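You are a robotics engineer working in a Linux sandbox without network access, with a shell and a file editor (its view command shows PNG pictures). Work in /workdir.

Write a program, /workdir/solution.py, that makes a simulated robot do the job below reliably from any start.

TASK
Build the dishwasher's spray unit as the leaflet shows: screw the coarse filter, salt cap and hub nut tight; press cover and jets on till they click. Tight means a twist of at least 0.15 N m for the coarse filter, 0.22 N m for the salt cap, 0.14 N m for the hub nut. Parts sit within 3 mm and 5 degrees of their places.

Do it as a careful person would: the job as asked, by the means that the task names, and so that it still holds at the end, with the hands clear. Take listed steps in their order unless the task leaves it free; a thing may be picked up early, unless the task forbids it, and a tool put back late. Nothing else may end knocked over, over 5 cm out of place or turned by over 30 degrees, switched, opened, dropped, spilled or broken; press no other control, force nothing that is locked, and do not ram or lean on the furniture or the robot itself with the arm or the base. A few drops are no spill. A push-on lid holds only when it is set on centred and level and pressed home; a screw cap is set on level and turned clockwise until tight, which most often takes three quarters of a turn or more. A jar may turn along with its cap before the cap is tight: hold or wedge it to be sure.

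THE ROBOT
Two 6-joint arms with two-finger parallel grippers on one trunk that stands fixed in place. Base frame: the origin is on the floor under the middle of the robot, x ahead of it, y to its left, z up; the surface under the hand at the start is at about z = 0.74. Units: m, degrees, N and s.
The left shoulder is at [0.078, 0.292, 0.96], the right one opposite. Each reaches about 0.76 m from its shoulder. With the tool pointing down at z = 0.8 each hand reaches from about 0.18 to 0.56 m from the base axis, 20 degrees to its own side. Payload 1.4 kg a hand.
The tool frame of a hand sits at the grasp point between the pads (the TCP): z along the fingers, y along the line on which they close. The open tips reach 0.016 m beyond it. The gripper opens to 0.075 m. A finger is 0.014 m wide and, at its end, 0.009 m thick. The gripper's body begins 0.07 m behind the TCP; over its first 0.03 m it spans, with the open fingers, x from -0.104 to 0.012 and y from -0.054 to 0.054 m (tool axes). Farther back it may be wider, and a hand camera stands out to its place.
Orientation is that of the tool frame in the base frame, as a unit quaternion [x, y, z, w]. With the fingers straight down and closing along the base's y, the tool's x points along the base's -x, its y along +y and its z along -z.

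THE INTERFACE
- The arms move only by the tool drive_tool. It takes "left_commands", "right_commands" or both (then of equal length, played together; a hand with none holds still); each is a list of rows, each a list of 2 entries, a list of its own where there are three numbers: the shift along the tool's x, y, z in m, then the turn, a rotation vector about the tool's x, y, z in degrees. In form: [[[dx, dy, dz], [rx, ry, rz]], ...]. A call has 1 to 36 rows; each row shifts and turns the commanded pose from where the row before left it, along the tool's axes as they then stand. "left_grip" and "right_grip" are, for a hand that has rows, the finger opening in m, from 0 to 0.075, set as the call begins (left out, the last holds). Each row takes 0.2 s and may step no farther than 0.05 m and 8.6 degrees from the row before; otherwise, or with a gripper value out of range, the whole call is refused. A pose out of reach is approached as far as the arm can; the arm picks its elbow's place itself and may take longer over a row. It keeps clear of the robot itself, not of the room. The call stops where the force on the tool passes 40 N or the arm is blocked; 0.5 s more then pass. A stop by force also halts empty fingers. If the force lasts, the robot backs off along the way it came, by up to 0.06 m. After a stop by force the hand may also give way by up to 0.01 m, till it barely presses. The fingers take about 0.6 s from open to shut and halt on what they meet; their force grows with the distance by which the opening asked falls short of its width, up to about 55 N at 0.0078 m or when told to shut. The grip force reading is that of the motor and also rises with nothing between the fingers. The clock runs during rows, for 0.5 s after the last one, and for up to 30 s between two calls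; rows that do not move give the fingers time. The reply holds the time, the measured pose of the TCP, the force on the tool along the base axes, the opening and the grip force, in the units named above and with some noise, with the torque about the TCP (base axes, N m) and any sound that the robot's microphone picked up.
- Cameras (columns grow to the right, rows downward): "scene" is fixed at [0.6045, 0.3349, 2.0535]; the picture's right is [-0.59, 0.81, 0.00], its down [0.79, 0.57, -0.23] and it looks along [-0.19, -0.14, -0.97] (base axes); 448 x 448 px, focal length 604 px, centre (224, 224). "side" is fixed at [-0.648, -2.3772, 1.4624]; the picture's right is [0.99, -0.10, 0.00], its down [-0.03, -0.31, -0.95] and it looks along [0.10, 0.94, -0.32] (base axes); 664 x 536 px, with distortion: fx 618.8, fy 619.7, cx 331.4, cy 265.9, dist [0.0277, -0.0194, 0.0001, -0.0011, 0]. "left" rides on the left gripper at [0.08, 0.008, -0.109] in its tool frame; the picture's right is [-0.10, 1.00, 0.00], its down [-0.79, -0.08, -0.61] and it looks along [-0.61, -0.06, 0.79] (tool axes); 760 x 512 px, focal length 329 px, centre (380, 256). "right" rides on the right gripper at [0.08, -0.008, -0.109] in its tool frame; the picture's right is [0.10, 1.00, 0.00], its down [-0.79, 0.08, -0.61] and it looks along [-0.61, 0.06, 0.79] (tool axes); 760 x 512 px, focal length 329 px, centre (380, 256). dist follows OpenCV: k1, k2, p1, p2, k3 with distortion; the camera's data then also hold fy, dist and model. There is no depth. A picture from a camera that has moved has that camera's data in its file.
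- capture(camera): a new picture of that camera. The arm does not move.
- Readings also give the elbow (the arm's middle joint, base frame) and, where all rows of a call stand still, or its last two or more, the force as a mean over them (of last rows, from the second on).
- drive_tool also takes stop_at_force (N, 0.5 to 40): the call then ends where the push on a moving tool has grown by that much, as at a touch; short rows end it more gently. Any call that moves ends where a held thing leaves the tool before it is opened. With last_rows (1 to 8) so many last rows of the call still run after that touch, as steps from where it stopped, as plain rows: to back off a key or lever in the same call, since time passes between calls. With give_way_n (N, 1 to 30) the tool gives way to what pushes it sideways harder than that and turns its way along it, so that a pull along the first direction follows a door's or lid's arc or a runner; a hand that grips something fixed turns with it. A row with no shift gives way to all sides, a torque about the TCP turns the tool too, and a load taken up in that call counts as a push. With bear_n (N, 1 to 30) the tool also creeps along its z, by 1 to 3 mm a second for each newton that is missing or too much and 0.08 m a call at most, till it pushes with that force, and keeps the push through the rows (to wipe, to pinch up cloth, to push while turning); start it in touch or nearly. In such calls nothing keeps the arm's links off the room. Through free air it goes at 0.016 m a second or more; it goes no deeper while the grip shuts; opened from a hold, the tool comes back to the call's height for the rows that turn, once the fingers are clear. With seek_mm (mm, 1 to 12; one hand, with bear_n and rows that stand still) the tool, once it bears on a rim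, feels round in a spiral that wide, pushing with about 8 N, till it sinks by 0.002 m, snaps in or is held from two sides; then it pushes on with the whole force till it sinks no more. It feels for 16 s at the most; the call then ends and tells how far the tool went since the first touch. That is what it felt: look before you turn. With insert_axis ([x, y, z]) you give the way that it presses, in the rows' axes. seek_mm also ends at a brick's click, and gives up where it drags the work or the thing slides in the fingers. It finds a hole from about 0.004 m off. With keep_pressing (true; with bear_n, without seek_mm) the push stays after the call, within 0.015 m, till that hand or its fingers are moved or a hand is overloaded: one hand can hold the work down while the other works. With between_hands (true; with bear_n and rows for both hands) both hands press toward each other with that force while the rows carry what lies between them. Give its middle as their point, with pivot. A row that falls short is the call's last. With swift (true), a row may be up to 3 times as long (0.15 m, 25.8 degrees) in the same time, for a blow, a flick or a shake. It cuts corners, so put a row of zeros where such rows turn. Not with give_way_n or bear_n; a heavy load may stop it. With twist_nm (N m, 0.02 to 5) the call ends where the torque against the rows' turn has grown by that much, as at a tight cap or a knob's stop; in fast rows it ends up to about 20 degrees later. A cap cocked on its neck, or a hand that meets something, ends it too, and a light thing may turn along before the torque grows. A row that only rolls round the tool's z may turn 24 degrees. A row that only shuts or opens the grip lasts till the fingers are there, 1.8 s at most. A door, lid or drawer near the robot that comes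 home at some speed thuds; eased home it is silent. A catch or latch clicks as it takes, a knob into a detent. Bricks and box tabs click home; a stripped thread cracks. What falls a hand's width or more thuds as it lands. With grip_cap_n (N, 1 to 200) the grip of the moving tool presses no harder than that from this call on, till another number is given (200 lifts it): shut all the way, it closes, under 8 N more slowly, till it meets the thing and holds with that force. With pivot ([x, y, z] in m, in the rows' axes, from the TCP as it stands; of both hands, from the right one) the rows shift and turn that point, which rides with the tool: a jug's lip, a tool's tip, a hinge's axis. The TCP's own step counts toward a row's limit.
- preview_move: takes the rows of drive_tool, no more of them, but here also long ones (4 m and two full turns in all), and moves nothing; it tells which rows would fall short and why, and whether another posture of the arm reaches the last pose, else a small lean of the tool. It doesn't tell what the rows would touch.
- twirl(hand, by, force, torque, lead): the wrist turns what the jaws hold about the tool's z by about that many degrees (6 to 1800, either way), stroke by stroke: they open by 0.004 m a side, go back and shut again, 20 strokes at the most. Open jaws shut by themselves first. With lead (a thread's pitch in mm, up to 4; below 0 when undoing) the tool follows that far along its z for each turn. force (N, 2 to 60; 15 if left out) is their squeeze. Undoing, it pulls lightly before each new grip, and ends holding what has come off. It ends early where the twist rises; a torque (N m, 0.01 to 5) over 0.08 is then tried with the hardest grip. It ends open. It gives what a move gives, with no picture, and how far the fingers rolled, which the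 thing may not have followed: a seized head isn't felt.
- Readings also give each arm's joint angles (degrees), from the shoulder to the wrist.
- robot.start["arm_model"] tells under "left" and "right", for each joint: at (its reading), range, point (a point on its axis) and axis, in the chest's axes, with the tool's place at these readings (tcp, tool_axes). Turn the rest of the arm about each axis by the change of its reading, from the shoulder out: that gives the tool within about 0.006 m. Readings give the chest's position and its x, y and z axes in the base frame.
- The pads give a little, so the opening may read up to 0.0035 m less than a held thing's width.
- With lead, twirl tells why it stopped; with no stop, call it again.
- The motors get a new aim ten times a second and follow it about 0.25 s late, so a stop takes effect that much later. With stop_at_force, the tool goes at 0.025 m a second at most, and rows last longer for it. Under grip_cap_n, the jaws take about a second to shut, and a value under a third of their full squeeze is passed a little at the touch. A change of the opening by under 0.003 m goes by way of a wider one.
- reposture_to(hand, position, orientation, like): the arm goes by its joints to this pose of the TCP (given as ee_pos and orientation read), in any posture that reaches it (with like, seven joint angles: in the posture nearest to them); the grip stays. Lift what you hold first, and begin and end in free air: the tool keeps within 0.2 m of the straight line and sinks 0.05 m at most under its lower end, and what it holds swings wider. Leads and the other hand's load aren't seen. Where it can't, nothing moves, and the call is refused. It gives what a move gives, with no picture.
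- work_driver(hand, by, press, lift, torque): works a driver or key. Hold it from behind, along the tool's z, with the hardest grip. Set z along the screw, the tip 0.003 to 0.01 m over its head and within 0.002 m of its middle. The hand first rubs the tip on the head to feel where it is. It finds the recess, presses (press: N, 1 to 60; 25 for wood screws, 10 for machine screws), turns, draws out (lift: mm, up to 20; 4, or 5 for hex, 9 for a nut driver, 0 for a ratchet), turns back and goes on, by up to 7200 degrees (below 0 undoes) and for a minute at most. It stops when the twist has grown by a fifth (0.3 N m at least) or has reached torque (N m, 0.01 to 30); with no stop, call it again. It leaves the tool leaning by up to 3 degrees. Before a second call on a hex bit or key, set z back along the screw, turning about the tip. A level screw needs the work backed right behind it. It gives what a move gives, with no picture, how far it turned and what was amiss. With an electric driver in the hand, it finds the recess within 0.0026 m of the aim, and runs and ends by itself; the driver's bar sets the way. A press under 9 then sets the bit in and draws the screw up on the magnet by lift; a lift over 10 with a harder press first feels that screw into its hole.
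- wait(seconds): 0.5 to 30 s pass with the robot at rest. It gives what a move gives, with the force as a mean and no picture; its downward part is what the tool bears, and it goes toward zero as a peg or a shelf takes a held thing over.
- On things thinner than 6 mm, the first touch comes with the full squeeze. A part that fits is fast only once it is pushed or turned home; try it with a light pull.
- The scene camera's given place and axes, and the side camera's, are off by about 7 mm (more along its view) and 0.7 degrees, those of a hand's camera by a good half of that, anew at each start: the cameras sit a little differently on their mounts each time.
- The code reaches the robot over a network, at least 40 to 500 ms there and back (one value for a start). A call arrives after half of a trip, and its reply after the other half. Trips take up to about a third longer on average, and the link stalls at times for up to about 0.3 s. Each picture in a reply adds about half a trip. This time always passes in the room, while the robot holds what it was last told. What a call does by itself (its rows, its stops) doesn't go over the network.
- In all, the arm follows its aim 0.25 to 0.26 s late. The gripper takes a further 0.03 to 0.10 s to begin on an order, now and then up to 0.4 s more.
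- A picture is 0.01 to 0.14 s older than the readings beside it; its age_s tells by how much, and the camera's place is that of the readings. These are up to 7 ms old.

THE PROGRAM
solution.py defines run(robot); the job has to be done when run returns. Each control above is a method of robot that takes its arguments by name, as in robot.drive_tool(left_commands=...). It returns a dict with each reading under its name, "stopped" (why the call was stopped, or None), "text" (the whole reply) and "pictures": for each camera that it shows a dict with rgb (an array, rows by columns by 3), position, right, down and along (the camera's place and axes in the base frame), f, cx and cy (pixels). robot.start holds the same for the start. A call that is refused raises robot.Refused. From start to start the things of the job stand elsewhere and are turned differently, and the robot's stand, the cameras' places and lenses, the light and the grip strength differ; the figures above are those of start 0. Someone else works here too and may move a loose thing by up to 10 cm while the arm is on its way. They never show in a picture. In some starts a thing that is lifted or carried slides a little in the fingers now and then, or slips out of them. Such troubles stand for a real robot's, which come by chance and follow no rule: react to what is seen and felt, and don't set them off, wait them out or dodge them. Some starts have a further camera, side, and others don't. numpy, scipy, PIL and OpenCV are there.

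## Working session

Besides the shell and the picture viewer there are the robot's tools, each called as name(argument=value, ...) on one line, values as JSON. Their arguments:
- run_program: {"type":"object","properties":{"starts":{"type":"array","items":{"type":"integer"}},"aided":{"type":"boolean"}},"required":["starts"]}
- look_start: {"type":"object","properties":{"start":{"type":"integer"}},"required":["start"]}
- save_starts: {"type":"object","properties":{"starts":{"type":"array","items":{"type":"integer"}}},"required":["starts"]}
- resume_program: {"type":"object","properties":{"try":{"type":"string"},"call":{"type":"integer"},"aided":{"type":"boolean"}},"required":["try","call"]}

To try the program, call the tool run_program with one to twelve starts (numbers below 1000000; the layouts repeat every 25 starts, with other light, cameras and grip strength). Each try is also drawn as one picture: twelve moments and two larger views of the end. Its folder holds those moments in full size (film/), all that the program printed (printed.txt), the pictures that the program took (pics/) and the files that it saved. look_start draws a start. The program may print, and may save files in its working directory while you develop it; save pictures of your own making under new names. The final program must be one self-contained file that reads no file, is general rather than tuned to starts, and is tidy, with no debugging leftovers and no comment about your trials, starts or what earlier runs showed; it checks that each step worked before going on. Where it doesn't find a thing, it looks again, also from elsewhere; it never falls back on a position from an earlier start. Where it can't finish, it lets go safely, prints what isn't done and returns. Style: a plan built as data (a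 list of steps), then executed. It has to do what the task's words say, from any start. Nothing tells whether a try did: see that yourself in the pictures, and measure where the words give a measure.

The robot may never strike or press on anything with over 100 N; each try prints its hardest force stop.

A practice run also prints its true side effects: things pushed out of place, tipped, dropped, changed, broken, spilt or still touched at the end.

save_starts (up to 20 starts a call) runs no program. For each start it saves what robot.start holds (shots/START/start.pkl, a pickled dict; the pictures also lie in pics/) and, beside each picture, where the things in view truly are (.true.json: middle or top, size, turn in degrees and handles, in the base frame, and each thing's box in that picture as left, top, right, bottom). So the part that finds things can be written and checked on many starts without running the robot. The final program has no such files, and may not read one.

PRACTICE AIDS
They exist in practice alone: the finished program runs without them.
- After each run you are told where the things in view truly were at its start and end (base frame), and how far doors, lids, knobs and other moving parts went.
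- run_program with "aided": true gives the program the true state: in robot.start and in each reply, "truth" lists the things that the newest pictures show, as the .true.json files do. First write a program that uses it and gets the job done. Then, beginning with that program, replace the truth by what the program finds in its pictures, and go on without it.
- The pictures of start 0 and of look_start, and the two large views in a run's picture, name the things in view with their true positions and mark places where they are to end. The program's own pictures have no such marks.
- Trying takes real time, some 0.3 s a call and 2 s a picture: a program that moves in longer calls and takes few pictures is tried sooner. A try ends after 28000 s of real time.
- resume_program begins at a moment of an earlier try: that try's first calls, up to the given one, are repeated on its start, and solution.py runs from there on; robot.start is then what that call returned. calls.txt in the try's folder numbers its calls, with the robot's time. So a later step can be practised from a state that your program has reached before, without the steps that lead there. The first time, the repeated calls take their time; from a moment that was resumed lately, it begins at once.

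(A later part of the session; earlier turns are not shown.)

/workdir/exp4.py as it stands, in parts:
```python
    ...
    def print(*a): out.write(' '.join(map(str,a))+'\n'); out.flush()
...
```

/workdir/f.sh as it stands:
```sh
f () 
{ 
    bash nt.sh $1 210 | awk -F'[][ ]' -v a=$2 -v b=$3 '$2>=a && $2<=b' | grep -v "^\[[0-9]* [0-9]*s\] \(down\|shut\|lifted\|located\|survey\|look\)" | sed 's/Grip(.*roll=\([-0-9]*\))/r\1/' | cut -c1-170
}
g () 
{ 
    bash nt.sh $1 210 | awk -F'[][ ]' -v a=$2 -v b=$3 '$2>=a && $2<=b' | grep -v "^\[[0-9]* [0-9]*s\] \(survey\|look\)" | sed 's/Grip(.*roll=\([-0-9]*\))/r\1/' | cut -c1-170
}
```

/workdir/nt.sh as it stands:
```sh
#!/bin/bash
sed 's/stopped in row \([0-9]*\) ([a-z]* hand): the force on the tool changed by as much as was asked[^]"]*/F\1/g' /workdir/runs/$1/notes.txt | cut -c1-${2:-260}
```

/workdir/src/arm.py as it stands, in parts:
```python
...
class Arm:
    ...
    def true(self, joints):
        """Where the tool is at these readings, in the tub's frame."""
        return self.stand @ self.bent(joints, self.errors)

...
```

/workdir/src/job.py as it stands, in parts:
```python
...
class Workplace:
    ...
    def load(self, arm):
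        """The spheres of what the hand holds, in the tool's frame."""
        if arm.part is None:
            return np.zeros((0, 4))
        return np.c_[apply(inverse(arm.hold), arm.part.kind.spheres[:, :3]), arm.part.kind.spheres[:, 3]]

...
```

```bash
cd /workdir; . f.sh; for r in 033_start4 033_start22; do n=$(grep -n "===== orange jet" runs/$r/notes.txt | head -1 | cut -d: -f2 | tr -d '[' | cut -d' ' -f1); echo $r $n; f $r $n 2000 | cut -c1-150; done
```

```text
033_start4 686
[686 1542s] base 0.98 141 [-0.7 -0.1  1.1  0.3 -0.1 -0.1]
[686 1542s] align -0.07473987593573383
[686 1542s] ===== orange jet 3.4 right r0 tilt 0 0 [   5.1 -184.1    0.    -0.    -0.   -48. ] [  -0. -130.  120.]
[700 1575s] in hand 1.00 25 / 1.00 25 [ 0.4 -0.1  0.3 -0.  -0.2 -0. ] [-0.1 -0.1  1.  -0.  -0.8 -0. ]
[700 1575s] base 0.97 69 [-0.8  0.6  0.6 -0.1  0.1  0.3]
[709 1585s] presented [-0.2 -0.3  7.   0.2 -0.1  0. ]
[710 1588s] lowered 8 ["F8"] [-0.6  0.2 -0.1  0.1 -0.1  0.3] [-2.4, -2.2, 0.3]
[711 1590s] pressed 15 ["F10"] [0.4, 1.0, 1.5]
[712 1594s] pressed 20 ["F13"] [1.5, 0.1, 2.6]
[713 1598s] pressed 25 ["F17"] [-0.5, -0.5, 1.4]
[714 1603s] pressed 30 ["F22"] [0.4, 0.0, 2.6]
[714 1603s] FAILURE press orange jet it does not click
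[719 1614s] in hand 0.92 22 / 0.92 22 [-0.8  0.2 -0.1  0.1 -0.   0. ] [-0.7  0.1 -0.6  0.4 -1.3  0. ]
[721 1618s] aside ["F7"] [-1.7 -0.1 -0.2  0.3  0.1 -0. ]
[725 1626s] ===== orange jet 3.2 right r0 tilt 0 0 [  67.3 -360.1    0.     0.     0.    -0. ] [   0. -130.  120.]
[741 1651s] in hand 1.00 27 / 1.00 25 [-0.4 -0.1  0.5  0.1 -0.4 -0. ] [-1.1 -0.1  1.2  0.4 -2.1 -0. ]
[741 1651s] base 0.95 77 [-0.8  0.5  0.5 -0.   0.1  0.9]
[751 1662s] presented [ 0.5  1.   8.1 -0.1 -0.1  0.2]
[752 1665s] lowered 8 ["F10"] [ 0.3  0.3 -5.6  0.  -0.2  0.1] [-0.5, 0.2, 1.3]
[753 1668s] pressed 15 ["F10"] [-2.4, -2.1, 2.2]
[754 1671s] pressed 20 ["F14"] [-1.2, -2.4, 1.5]
[755 1676s] pressed 25 ["F16"] [-2.6, -2.5, 2.3]
[756 1680s] pressed 30 ["F21"] [0.6, -0.7, 2.0]
[756 1680s] FAILURE press orange jet it does not click
[761 1691s] in hand 0.85 22 / 0.88 23 [-0.7  0.3 -0.1  0.  -0.   0. ] [-0.6  0.3 -0.3  0.2 -0.4 -0. ]
[763 1696s] aside ["F6"] [ 0.1 -0.2 -1.4  0.3 -0.1  0.2]
[767 1702s] ===== orange jet 3.2 right r0 tilt 0 0 [  69.1 -360.2    0.     0.     0.     0.2] [   2. -130.  120.]
[785 1730s] in hand 1.00 26 / 1.00 26 [ 0.   0.1  0.3  0.  -0.2  0. ] [-0.4  0.1  0.8  0.1 -0.8 -0. ]
[785 1730s] base 1.00 98 [ -1.4   0.4   0.9  -0.3   0.2 -10. ]
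[788 1736s] in hand 1.00 25 / 1.00 25 [-0.2 -0.   0.2  0.1 -0.2  0. ] [-0.4 -0.1  0.1  0.6 -1.8  0. ]
[788 1736s] base 0.96 69 [-1.1  1.   0.8 -0.1  0.1  0. ]
[790 1739s] presented [ 0.2 -0.2  7.5  0.  -0.2  0.1]
[791 1742s] lowered 8 ["F9"] [-1.6  0.1 -1.4  0.1 -0.2  0.1] [0.8, 1.0, 1.8]
[792 1745s] pressed 15 ['heard: snap', "F12"] [-0.1, 0.2, 2.1]
[798 1752s] base 0.96 101 [-0.5 -0.   0.9  0.1  0.1 -2.2]
[798 1752s] mounted 1.00 70 [ 0.2  0.2 -0.5 -0.1 -0.3 -0. ]
[798 1752s] ===== orange jet 5.3 left r0 tilt 10 0 [-82.9 221.4   0.    0.    0.   66. ] [ 25. 128. 120.]
[811 1784s] in hand 0.96 24 / 1.00 25 [ 0.   0.   0.7 -0.  -0.7 -0. ] [-0.8 -0.   1.5 -0.9 -3.3  0. ]
[811 1784s] base 0.91 131 [-1.9  0.5 -0.3  0.3  0.3 -0. ]
[815 1789s] presented [-0.1 -0.3  7.  -0.1  0.1 -0.1]
[816 1791s] lowered 8 ["F7"] [ 0.2  0.3  2.6 -0.1  0.  -0.1] [3.6, -1.7, 0.2]
[817 1794s] pressed 15 ["F10"] [-0.6, 0.0, 0.2]
[818 1798s] pressed 20 ["F17"] [-1.7, 1.5, 0.4]
[819 1803s] pressed 25 ["F17"] [-0.2, -0.2, 0.5]
[820 1807s] pressed 30 ["F20"] [-0.2, -0.8, 1.0]
[820 1807s] FAILURE press orange jet it does not click
[825 1818s] in hand 0.54 14 / 0.54 14 [-1.9 -0.7 -0.3 -0.   0.1  0. ] [-0.8 -0.7 -2.1 -0.1  0.9  0. ]
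[827 1822s] aside ["F5"] [ 0.1 -1.   1.8 -0.3  0.1  0.1]
[831 1829s] ===== orange jet 3.2 left r0 tilt 0 0 [-30.9 259.    0.    0.    0.    0.1] [ 25. 128. 120.]
[842 1850s] in hand 0.92 24 / 0.96 26 [ 0.2  0.1  0.6 -0.  -0.3 -0. ] [-0.8 -0.   2.  -0.4 -2.3 -0. ]
[842 1850s] base 0.92 120 [-1.5 -0.4 -0.1  0.2  0.3 -2.4]
[851 1863s] presented [ 0.2  0.2  7.6  0.1  0.  -0.2]
[852 1865s] lowered 8 ["F8"] [-0.5  0.3 -1.9 -0.  -0.  -0.2] [-2.2, 1.3, 0.7]
[853 1868s] pressed 15 ['heard: snap', "F10"] [0.9, -0.7, 0.6]
[859 1875s] base 0.93 137 [-0.5  0.1 -0.2  0.   0.2  0.9]
[859 1875s] mounted 0.96 67 [ 0.2 -0.2 -0.6  0.6 -0.2 -0. ]
[859 1875s] ===== white jet 13.9 right r0 tilt 21 0 [ -95.1 -151.1    0.     0.     0.   -66. ] [  69. -340.    0.]
[875 1912s] in hand 1.00 24 / 1.00 24 [ 1.7 -0.1  0.4 -0.  -0.3 -0. ] [ 1.2 -0.1  1.1 -0.1 -0.3  0. ]
[877 1917s] aside ["F8"] [-0.5 -1.3  1.3 -0.3  0.2  0. ]
[880 1921s] ===== white jet 3.3 right r0 tilt 0 0 [  68.5 -341.3    0.     0.     0.     0. ] [-16. -70. 120.]
[896 1950s] in hand 0.92 24 / 0.92 24 [ 0.9 -0.1  0.2 -0.  -0.   0. ] [ 0.7 -0.1  0.6 -0.2 -0.  -0. ]
[896 1950s] base 0.95 60 [-1.2  0.2  0.6 -0.1  0.1 -0.1]
[906 1962s] presented [ 0.9  1.3  9.3  0.1 -0.1 -0.1]
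[907 1964s] lowered 8 ["F7"] [-1.5  0.   2.5  0.3 -0.2  0.2] [-0.1, 0.1, 0.8]
[908 1967s] pressed 15 ["F10"] [-2.4, -1.0, 0.5]
[911 1974s] pressed 20 [] [-2.6, -2.9, 1.6]
[916 1980s] base 0.78 52 [-0.7 -0.6  0.2 -0.1  0.  -2.6]
[916 1980s] mounted 0.94 66 [ 0.2  0.5 -0.1  0.  -0.1  0. ]
[916 1980s] ===== white jet 11.8 right r0 tilt 21 0 [ -99.2 -232.5    0.     0.    -0.   -60. ] [129.   0.   0.]
[938 2023s] in hand 0.92 22 / 0.88 21 [ 0.6 -0.1  0.3 -0.  -0.3  0. ] [ 0.2 -0.1  0.6 -0.  -1.1 -0. ]
[940 2027s] aside ["F4"] [-0.6 -1.   1.6 -0.1  0.3 -0. ]
[943 2032s] ===== white jet 3.5 left r0 tilt 0 0 [128.4  -1.    0.    0.    0.   24. ] [ 19.  69. 120.]
[960 2065s] in hand 0.88 22 / 0.88 22 [2.5 0.1 0.1 0.  0.  0. ] [ 2.8  0.1 -0.3  0.1  0.3 -0. ]
[960 2065s] base 0.82 106 [-1.2  0.   0.1  0.2  0.  -0. ]
[967 2074s] presented [-0.   0.2  7.2  0.2 -0.1 -0.1]
[968 2076s] lowered 8 ["F7"] [-2.4  1.5  3.7  0.4  0.2 -0.1] [-0.2, 0.1, -0.3]
[969 2078s] lowered 12 ['heard: snap', "F10"] [-2.7  0.2 -2.3 -0.1 -0.2 -0.1] [1.3, -0.4, 0.9]
[974 2084s] base 0.89 101 [-0.4  1.3  0.1 -0.   0.   2.6]
[974 2084s] mounted 0.79 55 [ 0.2 -0.9 -0.1  0.3 -0.5 -0. ]
[977 2094s] base 0.90 84 [-1.1  0.2  0.8  0.  -0.  -0.1]
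[977 2094s] align -12.868336076294952
[1002 2125s] base 0.64 85 [ 0.3  1.8 -0.6  0.2  0.1  0.2]
[1005 2132s] base 0.65 84 [-0.6  1.7 -0.2  0.1  0.   0. ]
[1008 2138s] base 0.68 92 [-0.1  2.1 -0.3  0.2  0.1  0.1]
[1012 2146s] base 0.63 83 [-0.1  2.3 -0.6  0.2  0.   0.2]
[1015 2152s] base 0.64 84 [-0.8  1.7 -0.2  0.2  0.   0. ]
[1015 2152s] FAILURE align spray arm it does not lie along the tub
[1018 2158s] base 0.66 86 [ 0.3  2.6 -0.1  0.1  0.1  0.2]
[1021 2164s] base 0.62 83 [-0.5  2.7  0.2 -0.  -0.   0. ]
[1024 2169s] base 0.66 89 [-0.2  2.  -0.4  0.2  0.1  0.1]
[1027 2175s] base 0.63 82 [-0.2  2.2 -0.2  0.1  0.1  0.2]
[1030 2180s] base 0.60 79 [ 0.3  2.7 -0.3  0.1  0.   0.2]
[1033 2186s] base 0.70 93 [-0.9  1.6 -0.4  0.2  0.   0. ]
[1033 2186s] align 0.22053459124617802
033_start22 671
[671 1385s] base 1.00 156 [ 0.2 -0.6  0.8 -0.3 -0.   1.4]
[671 1385s] align 1.487088612629151
[671 1385s] ===== orange jet 14.2 right r0 tilt 10 0 [-86.7  65.5   0.   -0.   -0.  180. ] [ -3. 130. 120.]
[689 1430s] in hand 1.00 31 / 1.00 30 [ 2.2  0.   0.9  0.  -0.9 -0. ] [ 1.2  0.1  1.8 -0.1 -3.6  0. ]
[689 1430s] base 0.89 110 [ 0.5  0.3  0.4 -0.1  0.2 -0. ]
[699 1440s] presented [-0.4 -0.6  5.8 -0.2  0.2  0.1]
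[700 1442s] lowered 8 ["F7"] [-1.8 -0.6  3.1  0.3  0.5 -0.2] [-0.5, -0.3, -0.7]
[701 1445s] lowered 12 ["F11"] [-5.4  0.3  3.3  1.9  3.1 -0.3] [-3.4, -0.7, 1.0]
[702 1451s] STOP stopped in row 3 (right hand): it sank and bears again, or is held from two sides; the commanded pose is now the measured one
[702 1451s] sought ['the right tool went since the first touch: [-0.0007, 0.0, -0.0025]', 'heard: snap', 'stopped in row 3 (right hand): it sank and b
[704 1454s] lowered 12 [] [-6.6  1.1 -4.   3.8  5.3 -0.2] [-3.9, -1.6, 1.5]
[709 1460s] base 0.88 107 [ 0.8  0.6  1.3 -0.   0.2  2.1]
[709 1460s] mounted 0.90 63 [ 0.2 -0.4  0.   1.2  0.4  0. ]
[709 1460s] ===== orange jet 3.3 right r0 tilt 0 0 [176.2   2.5   0.    0.   -0.   -6. ] [   8. -130.  120.]
[733 1496s] in hand 0.88 23 / 0.89 24 [-2.   0.1 -0.1  0.  -0.   0. ] [-2.1  0.1 -0.1  0.2 -0.8 -0. ]
[733 1496s] base 0.94 77 [-1.  -0.3  0.6 -0.1  0.1  0.2]
[742 1506s] presented [-0.2 -0.2  7.3 -0.  -0.1 -0.1]
[743 1508s] lowered 8 ["F9"] [ 0.9  0.9 -4.2  0.2 -0.3 -0.1] [0.2, 0.2, 1.1]
[744 1510s] pressed 15 ["F9"] [1.0, 0.5, 1.5]
[745 1513s] pressed 20 ["F12"] [-0.5, -0.4, 2.7]
[746 1517s] pressed 25 ["F15"] [-0.7, -0.8, 2.5]
[748 1522s] pressed 30 [] [0.3, 0.0, 1.0]
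[748 1522s] FAILURE press orange jet it does not click
[753 1533s] in hand 1.00 26 / 1.00 26 [-0.1 -0.   0.  -0.  -0.  -0. ] [-0.2 -0.   0.4 -0.1  0.2  0. ]
[755 1537s] aside ["F6"] [ 0.8 -1.  -2.1 -0.2  0.1 -0.5]
[759 1543s] ===== orange jet 3.1 right r0 tilt 0 0 [ 189.8 -341.     0.     0.     0.    -6.5] [   9. -130.  120.]
[776 1568s] in hand 0.96 24 / 0.96 24 [ 0.2  0.1  0.2  0.  -0.1 -0. ] [-0.3  0.1  0.7  0.2 -0.7  0. ]
[776 1568s] base 0.99 82 [-1.2 -0.4  0.7 -0.1  0.2 -7.2]
[779 1575s] in hand 1.00 25 / 1.00 25 [-0.1  0.1  0.1  0.  -0.1 -0. ] [-0.4  0.   0.4  0.2 -1.1 -0. ]
[779 1575s] base 0.97 64 [-1.3 -0.1  0.5 -0.   0.1 -0. ]
[782 1579s] presented [-0.2 -0.4  7.2 -0.3  0.1  0. ]
[783 1581s] lowered 8 ["F8"] [-0.6 -0.3 -1.5 -0.1 -0.1  0. ] [-1.1, 0.5, 1.7]
[784 1584s] pressed 15 ["F9"] [1.1, -0.2, 1.7]
[785 1587s] pressed 20 ["F12"] [-2.6, -0.7, 1.9]
[786 1590s] pressed 25 ["F16"] [-1.4, -1.9, 2.9]
[787 1595s] pressed 30 ["F17"] [0.0, 0.7, 2.8]
[787 1595s] FAILURE press orange jet it does not click
[793 1608s] in hand 0.52 13 / 1.00 24 [-2.3  0.2 -0.3  0.   0.1  0. ] [ 0.3 -0.  -4.4  0.1  1.8  0. ]
[795 1612s] aside ["F6"] [-0.2 -0.1  4.5 -0.1  0.4  0. ]
[799 1618s] ===== orange jet 3.1 right r0 tilt 0 0 [ 188.8 -340.1    0.     0.     0.    -6. ] [  -8. -130.  120.]
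[813 1640s] in hand 1.00 26 / 1.00 26 [-0.3  0.   0.1 -0.1 -0.  -0. ] [-0.5  0.1  0.4 -0.4  0.2  0. ]
[813 1640s] base 1.00 47 [-1.3 -0.7  0.2 -0.1  0.1 -1.8]
[822 1650s] presented [ 0.1 -0.1  7.  -0.  -0.2 -0.1]
[823 1652s] lowered 8 ["F8"] [-0.1  0.7 -0.8 -0.1 -0.1  0.2] [1.4, 0.8, 1.1]
[825 1655s] pressed 15 [] [0.5, -0.2, -1.1]
[826 1658s] pressed 20 ["F12"] [-2.2, -0.4, 2.0]
[827 1662s] pressed 25 ["F14"] [0.0, -0.3, 2.9]
[828 1666s] pressed 30 ["F16"] [0.8, 0.1, 2.9]
[828 1666s] FAILURE press orange jet it does not click
[832 1675s] in hand 1.00 26 / 1.00 26 [-0.4  0.2  0.   0.  -0.1 -0. ] [-0.7  0.3  0.5  0.2 -0.7 -0. ]
[834 1680s] aside ["F8"] [-0.3  2.  -0.9  0.2  0.3 -0.4]
[838 1686s] ===== orange jet 3.1 right r0 tilt 0 0 [ 188.7 -338.     0.     0.     0.    -6.4] [ -12. -129.  120.]
[857 1713s] in hand 1.00 26 / 1.00 26 [-0.1 -0.1  0.1 -0.  -0.  -0. ] [-0.4 -0.   0.8 -0.3  1.  -0. ]
[857 1713s] base 1.00 53 [-1.1 -0.4  0.6 -0.1  0.2 -3.4]
[867 1725s] presented [ 0.  -0.3  7.3 -0.1  0.   0.1]
[868 1728s] lowered 8 ["F9"] [ 0.1 -0.1 -4.8  0.2 -0.2  0.1] [0.3, 0.3, 2.1]
[869 1730s] pressed 15 ['heard: snap', "F10"] [-2.3, -1.0, 2.9]
[874 1736s] base 1.00 39 [-0.8 -0.6  0.3 -0.   0.  -1.6]
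[877 1743s] base 0.82 144 [-1.  -0.1  0.7 -0.2  0.1 -1.4]
[877 1743s] mounted 1.00 70 [ 0.   0.3 -0.5 -0.2 -0.1  0. ]
[877 1743s] ===== white jet 3.5 right r0 tilt 0 0 [  34.9 -227.6   -0.    -0.    -0.    30. ] [ 13.  71. 120.]
[894 1773s] in hand 0.96 24 / 0.96 24 [ 0.1  0.1 -0.2 -0.   0.  -0. ] [ 0.6  0.  -1.   0.  -0.2  0. ]
[894 1773s] base 0.76 97 [-0.1  1.8  0.4  0.1  0.2 -0.1]
[905 1784s] presented [-0.6  0.1  8.8 -0.1  0.   0.1]
[906 1785s] lowered 8 ["F5"] [-0.8  0.2  3.8  0.1 -0.1  0.1] [-0.2, 0.4, -0.1]
[907 1788s] lowered 12 ["F10"] [-2.1 -1.3  3.5  0.5  0.3  0. ] [-3.1, -0.7, -1.1]
[908 1793s] STOP stopped in row 3 (right hand): it sank and bears again, or is held from two sides; the commanded pose is now the measured one
[908 1793s] sought ['the right tool went since the first touch: [-0.0004, -0.0001, -0.0028]', 'heard: snap', 'stopped in row 3 (right hand): it sank a
[909 1795s] lowered 12 ["F8"] [-2.1 -1.4  0.5  0.9  0.6  0.1] [-4.8, -2.0, -1.2]
[915 1801s] base 0.75 103 [1.1 0.4 0.4 0.  0.1 2.4]
[915 1801s] mounted 0.86 60 [ 0.6  0.1 -0.7 -0.2 -0.3  0. ]
[915 1801s] ===== white jet 3.3 right r0 tilt 0 0 [ 202.6 -262.     0.    -0.    -0.     6. ] [-10. -71. 120.]
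[928 1831s] in hand 0.92 23 / 0.92 23 [-0.5  0.  -0.1 -0.   0.1  0. ] [-0.3 -0.  -0.3 -0.1  0.6  0. ]
[928 1831s] base 0.97 77 [-0.8 -0.4  0.6 -0.1  0.1  0.1]
[938 1841s] presented [-0.1 -0.7  6.8 -0.1  0.1  0. ]
[939 1843s] lowered 8 ["F7"] [ 0.1 -1.   1.6  0.  -0.1 -0.1] [-3.6, -2.1, 1.3]
[940 1846s] pressed 15 ["F9"] [0.1, 0.7, 1.5]
[941 1849s] pressed 20 ["F13"] [-1.1, 0.4, 2.8]
[942 1852s] pressed 25 ["F15"] [-2.8, -0.9, 1.5]
[944 1858s] pressed 30 [] [3.0, 0.6, 2.1]
[944 1858s] FAILURE press white jet it does not click
[948 1870s] in hand 1.00 24 / 1.00 24 [-0.1  0.1 -0.   0.  -0.   0. ] [-0.1  0.1 -0.1  0.  -0.3 -0. ]
[950 1874s] aside ["F6"] [ 0.1  1.8 -0.2  0.   0.2 -0.2]
[954 1880s] ===== white jet 3.3 right r0 tilt 0 0 [ 209.1 -318.2    0.     0.     0.    -0.2] [-10. -71. 120.]
[970 1906s] in hand 1.00 26 / 0.96 25 [-0.4 -0.   0.3 -0.  -0.   0. ] [-1.4  0.1  1.8 -0.   0.8  0. ]
[970 1906s] base 0.80 69 [-0.9 -0.6  0.6 -0.2  0.1 -7.2]
[980 1921s] presented [ 0.2  0.8  8.   0.2  0.2 -0. ]
[981 1923s] lowered 8 ["F10"] [ 0.6  0.3 -1.6  0.5 -0.2  0.1] [0.1, 0.6, 1.0]
[982 1926s] pressed 15 ['heard: snap', "F11"] [-0.2, 0.5, 0.4]
[987 1931s] base 0.78 65 [-0.3 -1.   0.5 -0.1  0.  -0.9]
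[987 1931s] mounted 0.97 68 [ 0.2  0.2 -0.6  0.1 -0.1 -0. ]
[990 1936s] base 0.76 96 [-0.8  0.2  0.6 -0.1  0.   0.3]
[990 1936s] align -15.723953795577884
[1008 1959s] base 0.73 96 [ 1.  -0.4  0.7 -0.1  0.  -0.4]
[1008 1959s] align -0.7287727872065801
```

```bash
cd /workdir; cat mv.py; ls runs/033_start21/ | grep "^v0[2-4]" | tr '\n' ' '
```

```text
import sys,glob,cv2,numpy as np
# mv.py RUN cols zoom call... : montage of dev pictures
run,c,z=sys.argv[1],int(sys.argv[2]),float(sys.argv[3]); fs=[f for k in sys.argv[4:] for f in sorted(glob.glob(f'/workdir/runs/{run}/v{int(k.split("_")[0]):04d}_{k.split("_")[1] if "_" in k else ""}*.jpg'))]
ims=[cv2.putText(cv2.resize(cv2.imread(f),None,fx=z,fy=z,interpolation=cv2.INTER_CUBIC),f.split('/')[-1][:-4],(4,16),0,.55,(0,255,255),1) for f in fs]
h=max(i.shape[0] for i in ims); w=max(i.shape[1] for i in ims); ims=[cv2.copyMakeBorder(i,0,h-i.shape[0],0,w-i.shape[1],0) for i in ims]
while len(ims)%c: ims.append(ims[0]*0)
cv2.imwrite('/workdir/tmp/a.png',np.vstack([np.hstack(ims[i:i+c]) for i in range(0,len(ims),c)]))
v0217_done.jpg v0224_at.jpg v0240_held.jpg v0250_at.jpg v0260_held.jpg v0272_touch.jpg v0278_touch.jpg v0284_held.jpg v0287_held.jpg v0299_touch.jpg v0304_touch.jpg v0311_held.jpg v0315_held.jpg v0327_touch.jpg v0333_touch.jpg v0339_held.jpg v0343_held.jpg v0355_touch.jpg v0361_touch.jpg v0367_held.jpg v0371_held.jpg v0383_touch.jpg v0388_touch.jpg v0395_held.jpg v0407_touch.jpg v0414_touch.jpg v0420_held.jpg v0423_held.jpg v0435_touch.jpg v0441_touch.jpg v0448_held.jpg v0451_held.jpg v0463_touch.jpg v0469_touch.jpg v0475_held.jpg v0478_held.jpg v0491_touch.jpg v0497_touch.jpg 
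```

```bash
cd /workdir; python3 - <<'E'
import cv2,numpy as np
r='runs/033_start21/'
rows=[]
for h,ts in (('0260',('0272','0278')),('0287',('0299','0304')),('0315',('0327','0333')),('0343',('0355','0361'))):
    im=cv2.imread(r+f'v{h}_held.jpg')[100:250,150:350]; im=cv2.resize(im,None,fx=2,fy=2,interpolation=cv2.INTER_CUBIC)
    rows.append(np.hstack([im]+[cv2.imread(r+f'v{t}_touch.jpg') for t in ts]))
cv2.imwrite('tmp/a.png',np.vstack(rows))
E
```

```text
(no output)
```

View /workdir/tmp/a.png

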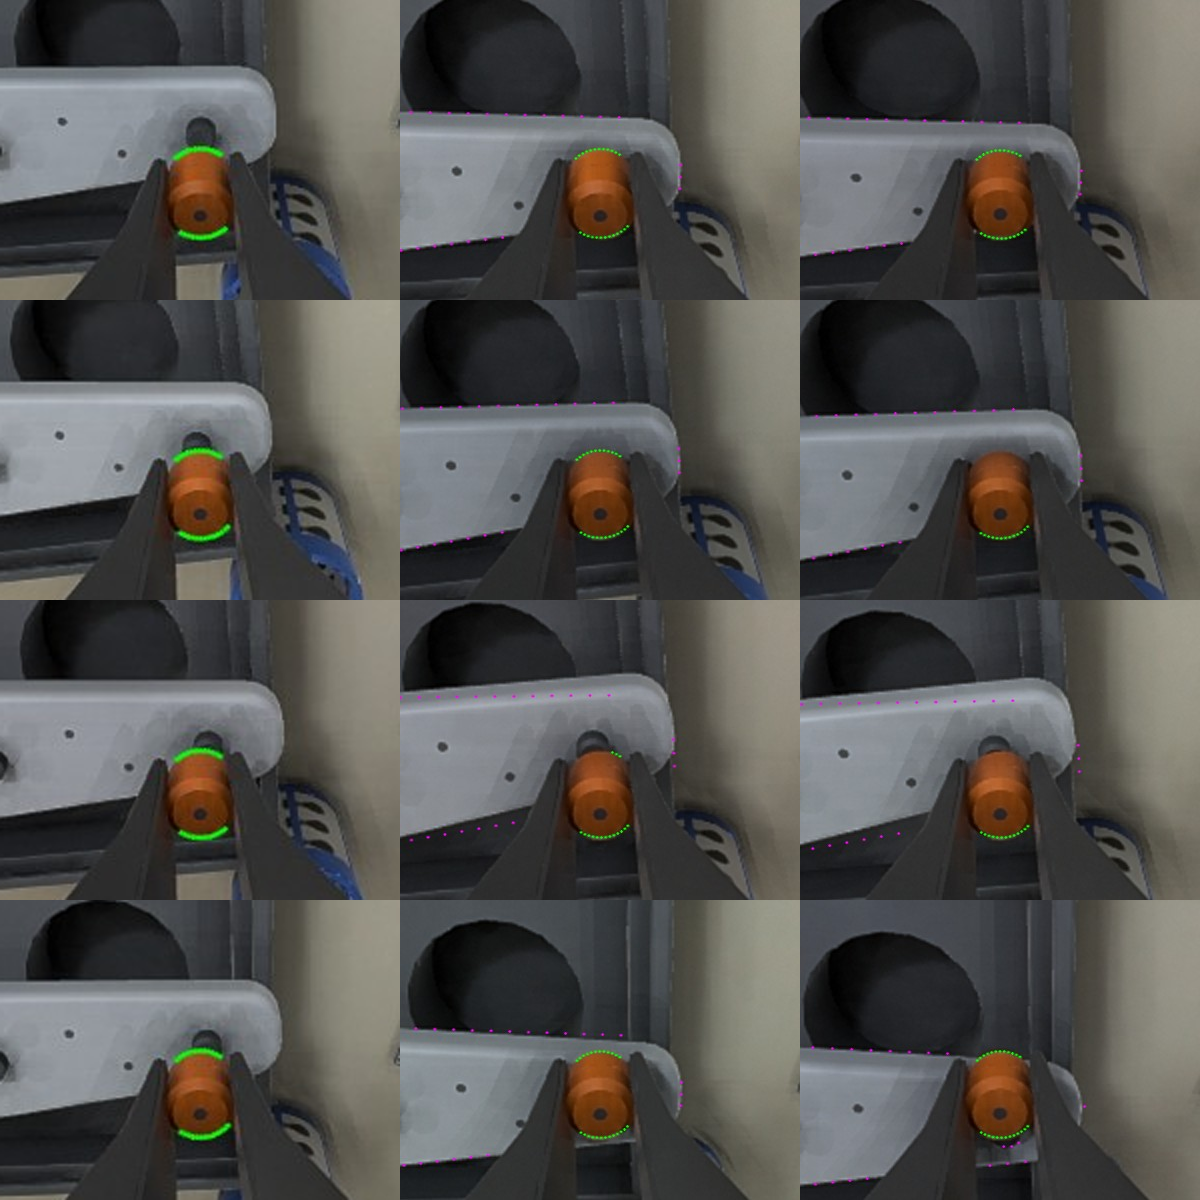

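```bash
cd /workdir; python3 -c "
import json;d=json.load(open('shots/21/pics/000_left.true.json'));print(json.dumps(d)[:1200])" 2>/dev/null || ls shots/21 shots/21/pics; . f.sh; echo; f 033_start5 330 430 | cut -c1-190; echo; f 033_start16 380 560 | cut -c1-190
```

```text
{"time_s": 0.0, "things": [{"name": "drain valve", "centre": [0.335, -0.183, 0.751], "size": [0.018, 0.018, 0.022], "yaw": 44.0, "tilt": 0, "foot_top_z": [0.74, 0.762]}, {"name": "mesh plate", "centre": [0.35, 0.435, 0.749], "size": [0.186, 0.136, 0.019], "yaw": 167.0, "tilt": 0, "foot_top_z": [0.74, 0.759], "box": [318, 73, 449, 234]}, {"name": "fine filter", "centre": [0.474, 0.291, 0.773], "size": [0.056, 0.056, 0.066], "yaw": 54.0, "tilt": 0, "foot_top_z": [0.74, 0.806], "box": [263, 235, 280, 255]}, {"name": "salt seal", "centre": [0.45, -0.082, 0.756], "size": [0.052, 0.052, 0.005], "yaw": -97.0, "tilt": 0, "foot_top_z": [0.754, 0.759], "box": [9, 241, 53, 270]}, {"name": "bearing washer", "centre": [0.442, -0.156, 0.757], "size": [0.034, 0.034, 0.006], "yaw": -97.0, "tilt": 0, "foot_top_z": [0.754, 0.76]}, {"name": "spray arm", "centre": [0.559, 0.277, 0.749], "size": [0.3, 0.046, 0.018], "yaw": -92.0, "tilt": 0, "foot_top_z": [0.74, 0.758], "box": [199, 282, 381, 304]}, {"name": "pump cover", "centre": [0.456, 0.14, 0.748], "size": [0.032, 0.032, 0.016], "yaw": 101.0, "tilt": 0, "foot_top_z": [0.74, 0.756]}, {"name": "coarse filter", "centre": [0.337, -0.047, 0.768], "size"

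[339 798s] in hand 0.93 92 / 0.93 92 [-0.4  0.1 -0.3  0.  -0.2  0. ] [-0.4  0.1 -0.4  0.  -0.2  0. ]
[339 798s] base 0.97 65 [-1.2  0.2 -0.2  0.  -0.1 -0.1]
[349 812s] presented [-1.  -0.2 43.   0.1  0.1 -0.2]
[350 816s] lowered 8 ['stops so far: 3, the hardest at 43 N', "F18"] [ 0.4 -0.5  4.8  0.1 -0.3 -0.2] [1.7, -0.9, -0.1]
[352 830s] turned 195 False [ 0.6 -2.   2.6] [0.0, 0.3, 0.6] [-0.14, -0.13, 0.05] []
[357 844s] regripped 0.0105 [  0.4  -0.2   2.5   0.1   0.1 -14.5]
[358 849s] turned 277 True [ 0.7 -0.5  1.2] [-1.3, 0.1, -2.0] [-0.13, 0.01, -0.25] []
[359 850s] turned 277 True [ 1.2 -1.1  1.3] [1.3, -0.5, -0.9] [-0.03, 0.05, -0.02] []
[360 852s] turned 278 True [ 0.9 -1.2  1.1] [0.0, 0.5, -0.7] [-0.02, -0.01, 0.19] []
[361 853s] turned 279 True [ 0.6 -1.3  1.2] [-1.6, -0.4, 0.0] [0.02, -0.07, 0.32] []
[362 854s] turned 280 True [ 0.6 -1.2  1.2] [-0.7, -0.8, -0.3] [0.02, -0.11, 0.44] []
[363 856s] turned 281 True [ 0.3 -1.1  1.1] [-2.2, 0.2, 0.2] [0.12, -0.11, 0.55] []
[368 862s] base 0.89 207 [-1.  -0.2 -0.2  0.  -0.  -0. ]
[368 862s] mounted 0.97 100 [ 0.6  0.1  0.8  0.1 -0.2  1.3]
[368 862s] ===== salt seal 3.5 right r0 tilt 0 0 [  44.2 -208.1   14.     0.    -0.   -24. ] [  0. -78.  78.]
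[391 907s] in hand 0.91 79 / 0.97 84 [-0.3  0.1 -0.3 -0.4 -1.   0. ] [-0.5  0.1  0.  -0.7 -1.6  0. ]
[391 907s] base 0.96 164 [-0.3 -0.1 -0.2  0.  -0.   0.1]
[400 919s] presented [ 0.  -0.  20.7  0.1  0.1  0.1]
[401 922s] lowered 8 ['stops so far: 3, the hardest at 43 N', "F8"] [-0.7 -0.5 17.2 -0.1  0.2  0.1] [2.7, 3.1, -0.5]
[402 925s] lowered 12 ['stops so far: 3, the hardest at 43 N', "F11"] [-0.6 -0.3 10.1  0.7  0.   0.1] [-1.5, -1.4, -1.1]
[403 928s] lowered 12 ['stops so far: 3, the hardest at 43 N', "F10"] [-0.3 -0.3  9.7  0.6  0.2  0.3] [-0.4, -1.6, 0.1]
[404 946s] sought ['the right tool went since the first touch: [0.0003, -0.0002, -0.0021]', 'stops so far: 3, the hardest at 43 N'] [0.1 0.7 5.9 0.  0.5 0.6] [-2.5, -5.7,
[406 950s] lowered 12 ['stops so far: 3, the hardest at 43 N', "F8"] [ 0.1 -0.2  7.4 -0.1  0.4  0.6] [0.6, 2.3, 0.6]
[411 956s] base 0.91 201 [ 0.5 -0.6 -0.1  0.1 -0.  -0. ]
[411 956s] mounted 0.62 32 [ 0.1 -0.3  7.  -0.  -0.2 -0. ]
[411 956s] FAILURE lay salt seal it does not sit home
[414 962s] base 0.94 213 [ 0.8 -1.  -0.4  0.1 -0.  -0.1]
[414 962s] mounted 0.71 37 [ 0.3 -0.5  7.1 -0.4 -0.3 -0. ]
[414 962s] FAILURE lay salt seal it does not sit home
[416 965s] base 0.95 215 [ 0.6 -0.9 -0.3  0.   0.  -0.1]
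[416 965s] mounted 0.75 39 [ 0.3 -0.4  7.1 -0.5 -0.3  0. ]
[416 965s] FAILURE lay salt seal it does not sit home
[418 968s] base 0.95 214 [ 0.5 -0.7 -0.3  0.1 -0.  -0.1]
[418 968s] mounted 0.77 40 [ 0.3 -0.5  7.3 -0.6 -0.3 -0. ]
[418 968s] FAILURE lay salt seal it does not sit home
[420 971s] base 0.94 213 [ 0.4 -0.5 -0.1  0.1  0.1 -0.1]
[420 971s] mounted 0.81 42 [ 0.2 -0.5  7.6 -0.7 -0.3  0. ]
[420 971s] FAILURE lay salt seal it does not sit home
[422 974s] base 0.95 218 [ 0.4 -0.5 -0.1  0.1  0.  -0.1]
[422 974s] mounted 0.81 42 [ 0.2 -0.4  7.6 -0.7 -0.3  0. ]
[422 974s] FAILURE lay salt seal it does not sit home

[383 833s] in hand 0.94 84 / 0.93 83 [-0.5 -0.1 -0.2 -0.  -0.  -0. ] [-0.5 -0.1 -0.2  0.  -0.  -0. ]
[383 833s] base 0.90 84 [ 0.2 -0.3 -0.1  0.1 -0.2  0. ]
[392 844s] presented [-0.3  0.  61.9 -0.1  0.1  0.1]
[393 849s] lowered 8 ["F22"] [ 0.8  1.9  6.2  0.2 -0.3 -0. ] [1.2, 0.0, -0.1]
[394 851s] lowered 12 ["F8"] [ 0.6  0.5  6.4 -0.2 -0.4  0.1] [3.1, 0.3, 0.1]
[400 858s] base 0.93 102 [ 0.5  0.4 -0.3  0.1 -0.1  0.1]
[400 858s] mounted 1.00 65 [ 1.2  0.6 -0.9 -0.3 -0.   0. ]
[400 858s] ===== coarse filter 6.5 left r0 tilt 10 195 [ -60.5 -207.3    0.    -0.    -0.   173. ] [ 0. 95. 48.]
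[426 902s] in hand 0.91 98 / 0.91 97 [-2.   0.1 -0.1 -0.1 -0.7 -0.3] [-2.1  0.1 -0.1 -0.1 -0.7 -0.3]
[426 902s] base 0.91 50 [ 0.3  1.9 -0.2  0.1  0.1  0.1]
[439 916s] presented [-1.6 -0.6 41.5 -0.1  0.1 -0.1]
[440 921s] lowered 8 ["F18"] [ 0.1 -0.6  5.  -0.3 -0.2 -0.1] [-1.9, -0.8, -0.6]
[442 929s] turned 194 False [-0.1  0.2  3. ] [-0.2, -0.7, -1.7] [0.04, -0.21, 0.08] []
[451 946s] regripped 0.0109 [  0.2  -0.8   2.5  -0.1  -0.4 -14.4]
[452 952s] turned 277 True [ 0.9 -2.4  2. ] [1.8, 0.4, -0.2] [0.0, 0.01, -0.22] []
[453 953s] turned 277 True [ 0.7 -2.9  1.9] [-2.0, 0.8, -0.5] [-0.01, -0.08, 0.03] []
[454 954s] turned 278 True [ 0.7 -3.1  1.9] [-0.7, 0.2, -0.3] [0.07, -0.02, 0.26] []
[455 955s] turned 279 True [ 0.5 -2.8  1.6] [-1.9, 0.3, 0.8] [0.23, 0.0, 0.38] []
[456 956s] turned 280 True [ 0.3 -3.   1.7] [-2.2, -1.1, 0.5] [0.22, -0.09, 0.53] []
[461 962s] base 0.89 206 [ 0.3  0.2  0.9 -0.1  0.1  0.3]
[461 962s] mounted 0.80 105 [ 0.8  0.2  0.9  0.1 -0.4  1.1]
[461 962s] ===== salt seal 6.3 right r0 tilt 10 0 [  31.9 -187.9   14.     0.    -0.   -78. ] [  0. -78.  78.]
[482 999s] in hand 0.98 85 / 0.98 85 [-1.9  0.2  0.2  0.1  0.2 -0. ] [-1.9  0.2  0.3  0.2  0.1 -0. ]
[482 999s] base 0.97 157 [-1.1 -0.  -0.4 -0.1 -0.1  0. ]
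[486 1005s] presented [ 0.   0.2 20.4 -0.  -0.  -0. ]
[487 1007s] lowered 8 ["F5"] [-0.1  0.1 15.8 -0.  -0.  -0. ] [-0.9, -1.2, -0.7]
[489 1012s] lowered 12 [] [ 0.   0.6 10.4  1.1 -0.5  0. ] [-3.7, -5.1, 2.1]
[490 1014s] lowered 12 ["F8"] [ 0.2  0.6 11.   1.8 -0.3 -0. ] [1.4, 0.7, 2.1]
[491 1032s] sought ['the right tool went since the first touch: [0.0003, -0.0001, -0.0007]'] [-0.1  1.3  8.7  2.2  0.8  0.5] [-3.5, -7.3, 8.3]
[493 1036s] lowered 12 ["F9"] [ 0.1  0.5 10.3  2.8  0.4  0.2] [0.2, 0.3, 2.0]
[494 1054s] sought ['the right tool went since the first touch: [-0.0003, -0.0009, -0.0008]'] [-0.5  0.3  8.6  6.  -1.   0.8] [1.8, -3.0, 8.0]
[497 1058s] lowered 12 ["F9"] [-0.2  0.7 10.   6.1 -1.3  0.4] [-0.2, -0.7, 1.6]
[497 1058s] FAILURE lay salt seal it does not go into its fit
[503 1079s] in hand 0.45 39 / 0.98 84 [-0.1 -0.1  0.3 -0.  -0.5  0. ] [ -0.9   0.1  -1.1  -0.7 -20.5   0. ]
[505 1086s] aside ["F5"] [-1.1 -0.4 12.1 -0.4  0.3  0.2]
[509 1093s] ===== salt seal 8.7 right r0 tilt 10 0 [ 105.9 -340.4    0.     0.     0.   120.2] [  0. -78.  78.]
[532 1133s] in hand 0.94 81 / 0.97 84 [-2.3  0.1  0.4 -0.1  0.4  0. ] [-2.5  0.1  0.8 -0.2  0.   0. ]
[532 1133s] base 0.95 148 [-0.6  0.1  0.   0.  -0.1  0. ]
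[534 1137s] presented [-0.   0.1 21.   0.2 -0.1  0.2]
[535 1139s] lowered 8 ["F8"] [-2.2 -0.4 19.6  0.2 -0.   0.1] [-1.7, -1.4, -1.3]
[536 1142s] lowered 12 ["F11"] [-0.6  1.2 15.5  0.9 -0.1 -0.2] [-1.4, -2.0, -1.2]
[537 1145s] lowered 12 ["F10"] [-0.3 -0.8 14.2  0.7 -0.1 -0.2] [0.1, -0.4, 0.1]
[539 1150s] lowered 12 [] [-0.2 -0.1  0.   1.2  0.1  0. ] [-3.5, -1.5, 0.4]
[544 1156s] base 0.98 196 [ 0.8 -1.1  0.2  0.1 -0.  -0.1]
[544 1156s] mounted 1.00 43 [-0.3  0.2  1.6  0.2 -0.   0. ]
[544 1156s] FAILURE screw salt cap no hand can bring it to its place
[545 1161s] FAILURE screw salt cap no hand can bring it to its place
[545 1161s] FAILURE screw salt cap no hand can bring it to its place
[545 1161s] FAILURE screw salt cap no hand can bring it to its place
[545 1161s] FAILURE screw salt cap no hand can bring it to its place
[545 1161s] FAILURE screw salt cap no hand can bring it to its place
```

```bash
cd /workdir; cat an32.py; . f.sh; f 033_start16 0 385 | grep "=====\|FAIL\|STOP\|lowered\|sought\|pressed\|aside" | cut -c1-170; echo; grep -n "STOP\|FAIL" runs/033_start5/notes.txt | cut -c1-250| head; f 033_start5 0 340 | grep "=====\|FAIL\|STOP\|lowered\|sought\|pressed\|aside" | cut -c1-170
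```

```text
from wp import *
def state(run,s,calls):
    w=job(s)
    for c in calls:
        d=pickle.load(open(f'runs/{run}/look_{c:04d}.pkl','rb')); tub=d['tub']; w.calibration.place=np.r_[tub[:2,3],heading(tub)]
        for a in w.arms: a.calibrate(a.errors,tub)
        w.scene.fixed[3]=TRUNK,inverse(tub)
        for p,T,l in zip(w.scene.parts,d['poses'],d['loose']): p.pose,p.loose=T,l
        arm=w.arms[d['hand']=='right']; arm.joints=arm.aim(d['camera']@inverse(d['mount'])); arm.width=d['width']
        if d['held'] is not None: arm.part,arm.hold=w.scene.parts[d['held']],d['hold']
    return w,arm
def why(w,arm,T):
    sp=np.vstack([hand_spheres(arm.width),w.load(arm)])
    return [(k,round(gaps(T[None],sp,[t],-1).min()*1000),int(gaps(T[None],sp,[t],-1).argmin())) for k,t in enumerate(w.obstacles(arm)) if gaps(T[None],sp,[t],-1).min()<.02]
if __name__=='__main__':
  for run,s,calls in (('032_start4',4,(4,17)),('032_start22',22,(7,3)),('032_start3',3,looks('032_start3')[-3:])):
    w,arm=state(run,s,calls); goal=inverse(w.calibration.tub) @ pose((0.24, arm.side * 0.365, 1.03), attitude(arm.side * 20, 0))
    print(run,arm.hand,mm(arm.tool),arm.joints,why(w,arm,arm.tool),why(w,arm,goal),mm(w.arms[1].tool))
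    print([ (round(T[2,3],2),why(w,arm,T)) for T in arm.true(arm.sweep(arm.tool,goal,.06))])
[73 196s] ===== drain valve 17.4 right r0 tilt 39 0 [ 185.  -169.1    0.     0.    -0.    24. ] [-110.  -40.    0.]
[99 245s] aside ["F7"] [ 0.6  1.8  0.3  0.  -0.2  0.4]
[102 249s] ===== drain valve 5.9 left r0 tilt 0 0 [-109.4  -38.2    0.    -0.    -0.  -137.6] [-36.  40.  44.]
[125 302s] lowered 8 ["F8"] [-3.2 -0.3 14.5  0.2  0.3 -0.5] [-0.5, -0.2, -0.4]
[126 304s] lowered 12 ["F10"] [-5.9  0.1 14.7 -0.2  1.1 -0.6] [-0.6, 0.7, 0.5]
[127 322s] sought ['the left tool went since the first touch: [0.0, -0.0008, 0.0002]'] [-3.2 -0.3 13.7 -1.3 -1.6 -0.6] [-1.9, 0.4, 10.7]
[129 326s] lowered 12 ["F9"] [-7.3  0.3 14.5 -1.3 -0.6 -0.3] [-0.6, 0.3, 0.7]
[130 343s] sought ['the left tool went since the first touch: [-0.0011, 0.0001, 0.0003]'] [-5.1  1.4 14.  -3.3 -4.8 -0.1] [0.0, -1.0, 8.4]
[132 347s] lowered 12 ["F8"] [-7.5  1.1 14.9 -3.6 -4.3 -0.1] [0.0, -0.3, 0.3]
[132 347s] FAILURE lay drain valve it does not go into its fit
[139 364s] aside ["F6"] [-0.8 -1.3  0.2 -0.3  0.5 -0.1]
[143 370s] ===== drain valve 5.5 left r0 tilt 0 0 [-110.8  258.7    0.     0.     0.    17.9] [-36.  40.  44.]
[170 411s] lowered 8 ["F8"] [-0.5 -0.6 13.3 -0.2 -0.2 -0.2] [-0.5, 1.1, -0.2]
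[171 414s] lowered 12 ["F11"] [-2.7 -0.1 13.7 -0.3  0.5 -0.2] [-0.7, 0.6, 0.3]
[172 420s] STOP stopped in row 3 (left hand): it sank and bears again, or is held from two sides; the commanded pose is now the measured one
[172 420s] sought ['the left tool went since the first touch: [0.0014, 0.0009, -0.012]', 'stopped in row 3 (left hand): it sank and bears again, or is held from two sides
[173 423s] lowered 12 ["F8"] [ 0.6  0.5  1.7 -0.6 -0.6  0.1] [-0.8, 0.3, 0.7]
[178 428s] ===== pump cover 25.6 right r15 tilt 43 0 [ 215.7 -226.8    0.    -0.    -0.    24. ] [  77. -360.    0.]
[199 473s] aside ["F5"] [ 2.3  0.3  5.6  0.2 -0.2 -0.1]
[202 477s] ===== pump cover 27.5 right r0 tilt 34 0 [  79.3 -359.7    0.     0.     0.    -6.1] [-36.  40.  58.]
[231 521s] lowered 8 ["F2"] [ 0.2  0.3 10.6 -0.   0.1  0. ] [0.2, -1.6, -0.1]
[232 540s] sought ['the right tool went since the first touch: [0.0015, -0.001, -0.0049]'] [ 1.2  3.5  3.1  3.1 -4.7 -1.1] [-1.1, -4.4, 8.1]
[235 544s] lowered 12 ["F7"] [ 1.5  1.9  4.6  2.3 -4.7 -1.8] [1.0, -0.3, 0.1]
[236 548s] pressed 15 ["F13"] [0.3, -0.4, 0.7]
[240 555s] pressed 20 [] [-5.3, -6.9, 1.7]
[241 560s] pressed 25 ["F19"] [-0.2, 0.2, 1.7]
[246 570s] pressed 30 [] [1.1, 3.9, 1.8]
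[246 570s] FAILURE press pump cover it does not click
[254 589s] aside ["F6"] [ 1.7  0.6  4.8  0.1 -0.1 -0.1]
[258 596s] ===== pump cover 27.5 right r0 tilt 34 0 [  98.7 -339.4    0.     0.     0.     5.9] [-36.  40.  58.]
[283 637s] lowered 8 ["F4"] [ 0.9 -0.1  6.7 -0.  -0.2 -0.1] [2.4, 1.3, 0.0]
[286 642s] lowered 12 [] [ 0.5  0.1  0.9 -0.  -0.4  0.1] [-0.2, -0.6, 0.0]
[292 649s] ===== mesh plate 7.7 left r0 tilt 0 0 [ 59.9 287.    0.    0.   -0.   87.3] [ 0. 50. 78.]
[332 732s] lowered 8 ["F14"] [ 1.3 -0.5  0.7  0.  -0.3  0. ] [-0.5, -1.0, 0.6]
[338 739s] ===== fine filter 20.7 left r7 tilt 43 0 [ 121.5 -238.5    0.     0.    -0.   -48. ] [-51. 280.   0.]
[361 798s] aside ["F8"] [15.9  4.   1.9  1.2 -3.   0.5]
[364 803s] ===== fine filter 4.1 left r0 tilt 0 0 [-34.9 284.    0.    0.    0.   18.5] [ 0. 95. 23.]

30:[95 229s] FAILURE press pump cover the fingers met something beside it
34:[108 267s] STOP stopped in row 5 (left hand): the arm was blocked (hand on something outside); the commanded pose is now the measured one
35:[110 272s] FAILURE press pump cover the fingers met something beside it
39:[120 304s] STOP stopped in row 5 (left hand): the force on the tool passed its limit at 43 N (the readings are from after the stop); the commanded pose is now the measured one
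40:[122 310s] FAILURE press pump cover the fingers met something beside it
44:[145 354s] STOP stopped in row 3 (left hand): the arm was blocked (hand on something outside); the commanded pose is now the measured one
45:[145 354s] FAILURE press pump cover the fingers met something beside it
165:[411 956s] FAILURE lay salt seal it does not sit home
169:[414 962s] FAILURE lay salt seal it does not sit home
173:[416 965s] FAILURE lay salt seal it does not sit home
[32 100s] ===== drain valve 5.8 left r0 tilt 0 0 [ -27.8 -203.9    0.     0.    -0.  -144. ] [-36.  40.  44.]
[65 168s] lowered 8 ["F7"] [ 0.6  0.1 13.  -0.   0.2  0.1] [0.9, -0.3, 0.6]
[66 171s] lowered 12 ["F10"] [-0.3 -0.1  2.4 -0.1  0.1  0.1] [-0.5, -0.6, -0.1]
[67 174s] lowered 12 ["F7"] [-0.6 -0.4  2.3 -0.2  0.2 -0. ] [-1.5, 0.0, 0.2]
[73 181s] ===== pump cover 14.7 left r0 tilt 10 0 [99.  18.6  0.  -0.   0.  36. ] [-36.  40.  58.]
[95 229s] FAILURE press pump cover the fingers met something beside it
[98 234s] ===== pump cover 18.1 left r-7 tilt 7 0 [101.3  18.8   0.    0.    0.   18. ] [-103. -180.    0.]
[108 267s] STOP stopped in row 5 (left hand): the arm was blocked (hand on something outside); the commanded pose is now the measured one
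[110 272s] FAILURE press pump cover the fingers met something beside it
[111 275s] ===== pump cover 20.8 left r-15 tilt 0 0 [98.1 17.8  0.   0.   0.  -0. ] [-103. -180.    0.]
[120 304s] STOP stopped in row 5 (left hand): the force on the tool passed its limit at 43 N (the readings are from after the stop); the commanded pose is now the measure
[122 310s] FAILURE press pump cover the fingers met something beside it
[123 313s] ===== pump cover 25.7 left r0 tilt 10 0 [98.2 17.7  0.   0.   0.  36. ] [-36.  40.  58.]
[145 354s] STOP stopped in row 3 (left hand): the arm was blocked (hand on something outside); the commanded pose is now the measured one
[145 354s] FAILURE press pump cover the fingers met something beside it
[147 358s] ===== pump cover 21.4 left r-15 tilt 7 0 [100.5  18.5   0.    0.    0.  -24. ] [-103. -180.    0.]
[171 411s] aside ['stops so far: 3, the hardest at 43 N', "F5"] [-0.  -1.9  4.9  0.  -0.1  0.1]
[174 416s] ===== pump cover 5.4 left r0 tilt 0 0 [-103.  -181.9    0.     0.     0.   -59.9] [-36.  40.  58.]
[196 457s] lowered 8 ['heard: snap', 'stops so far: 3, the hardest at 43 N', "F7"] [ 0.1 -0.5 -0.2 -0.5 -0.1 -0.2] [-0.9, -1.7, -1.8]
[201 464s] ===== mesh plate 6.6 left r0 tilt 0 0 [ -7.6 259.3   0.    0.   -0.   98.2] [ 0. 50. 78.]
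[229 528s] lowered 8 ['stops so far: 3, the hardest at 43 N', "F13"] [ 0.2 -0.9  0.6  0.  -0.1  0. ] [0.4, -0.1, 0.0]
[234 535s] ===== orange jet 31.8 right r0 tilt 0 0 [-83.3  48.1   0.   -0.    0.  180. ] [ -91. -260.    0.]
[256 609s] aside ['stops so far: 3, the hardest at 43 N', "F6"] [-1.6 -1.5 -0.5 -0.4  0.2  0.3]
[259 614s] ===== fine filter 10.3 right r0 tilt 14 0 [ 221.8 -215.     0.     0.    -0.  -102. ] [ -91. -180.    0.]
[275 660s] aside ['stops so far: 3, the hardest at 43 N', "F8"] [-1.8 -1.  -1.9 -0.3  0.3 -0.2]
[278 664s] ===== fine filter 4.0 left r0 tilt 0 0 [ -92.6 -181.     0.     0.     0.   -54.2] [ 0. 95. 23.]
[296 712s] lowered 8 ['stops so far: 3, the hardest at 43 N', "F25"] [0.4 0.2 2.5 0.1 0.1 0.2] [1.7, -0.6, 1.1]
[297 714s] lowered 12 ['stops so far: 3, the hardest at 43 N', "F8"] [0.5 0.9 2.6 0.1 0.1 0.3] [2.1, -1.1, -0.5]
[302 721s] ===== coarse filter 7.6 left r0 tilt 21 0 [174.4 -33.5   0.    0.   -0.    3. ] [-31. 260.   0.]
[322 764s] aside ['stops so far: 3, the hardest at 43 N', "F5"] [ 1.6 -0.4  0.5  0.1 -0.3  0. ]
[325 770s] ===== coarse filter 4.0 left r0 tilt 0 195 [-29.3 259.6   0.    0.    0.   18. ] [ 0. 95. 48.]
```

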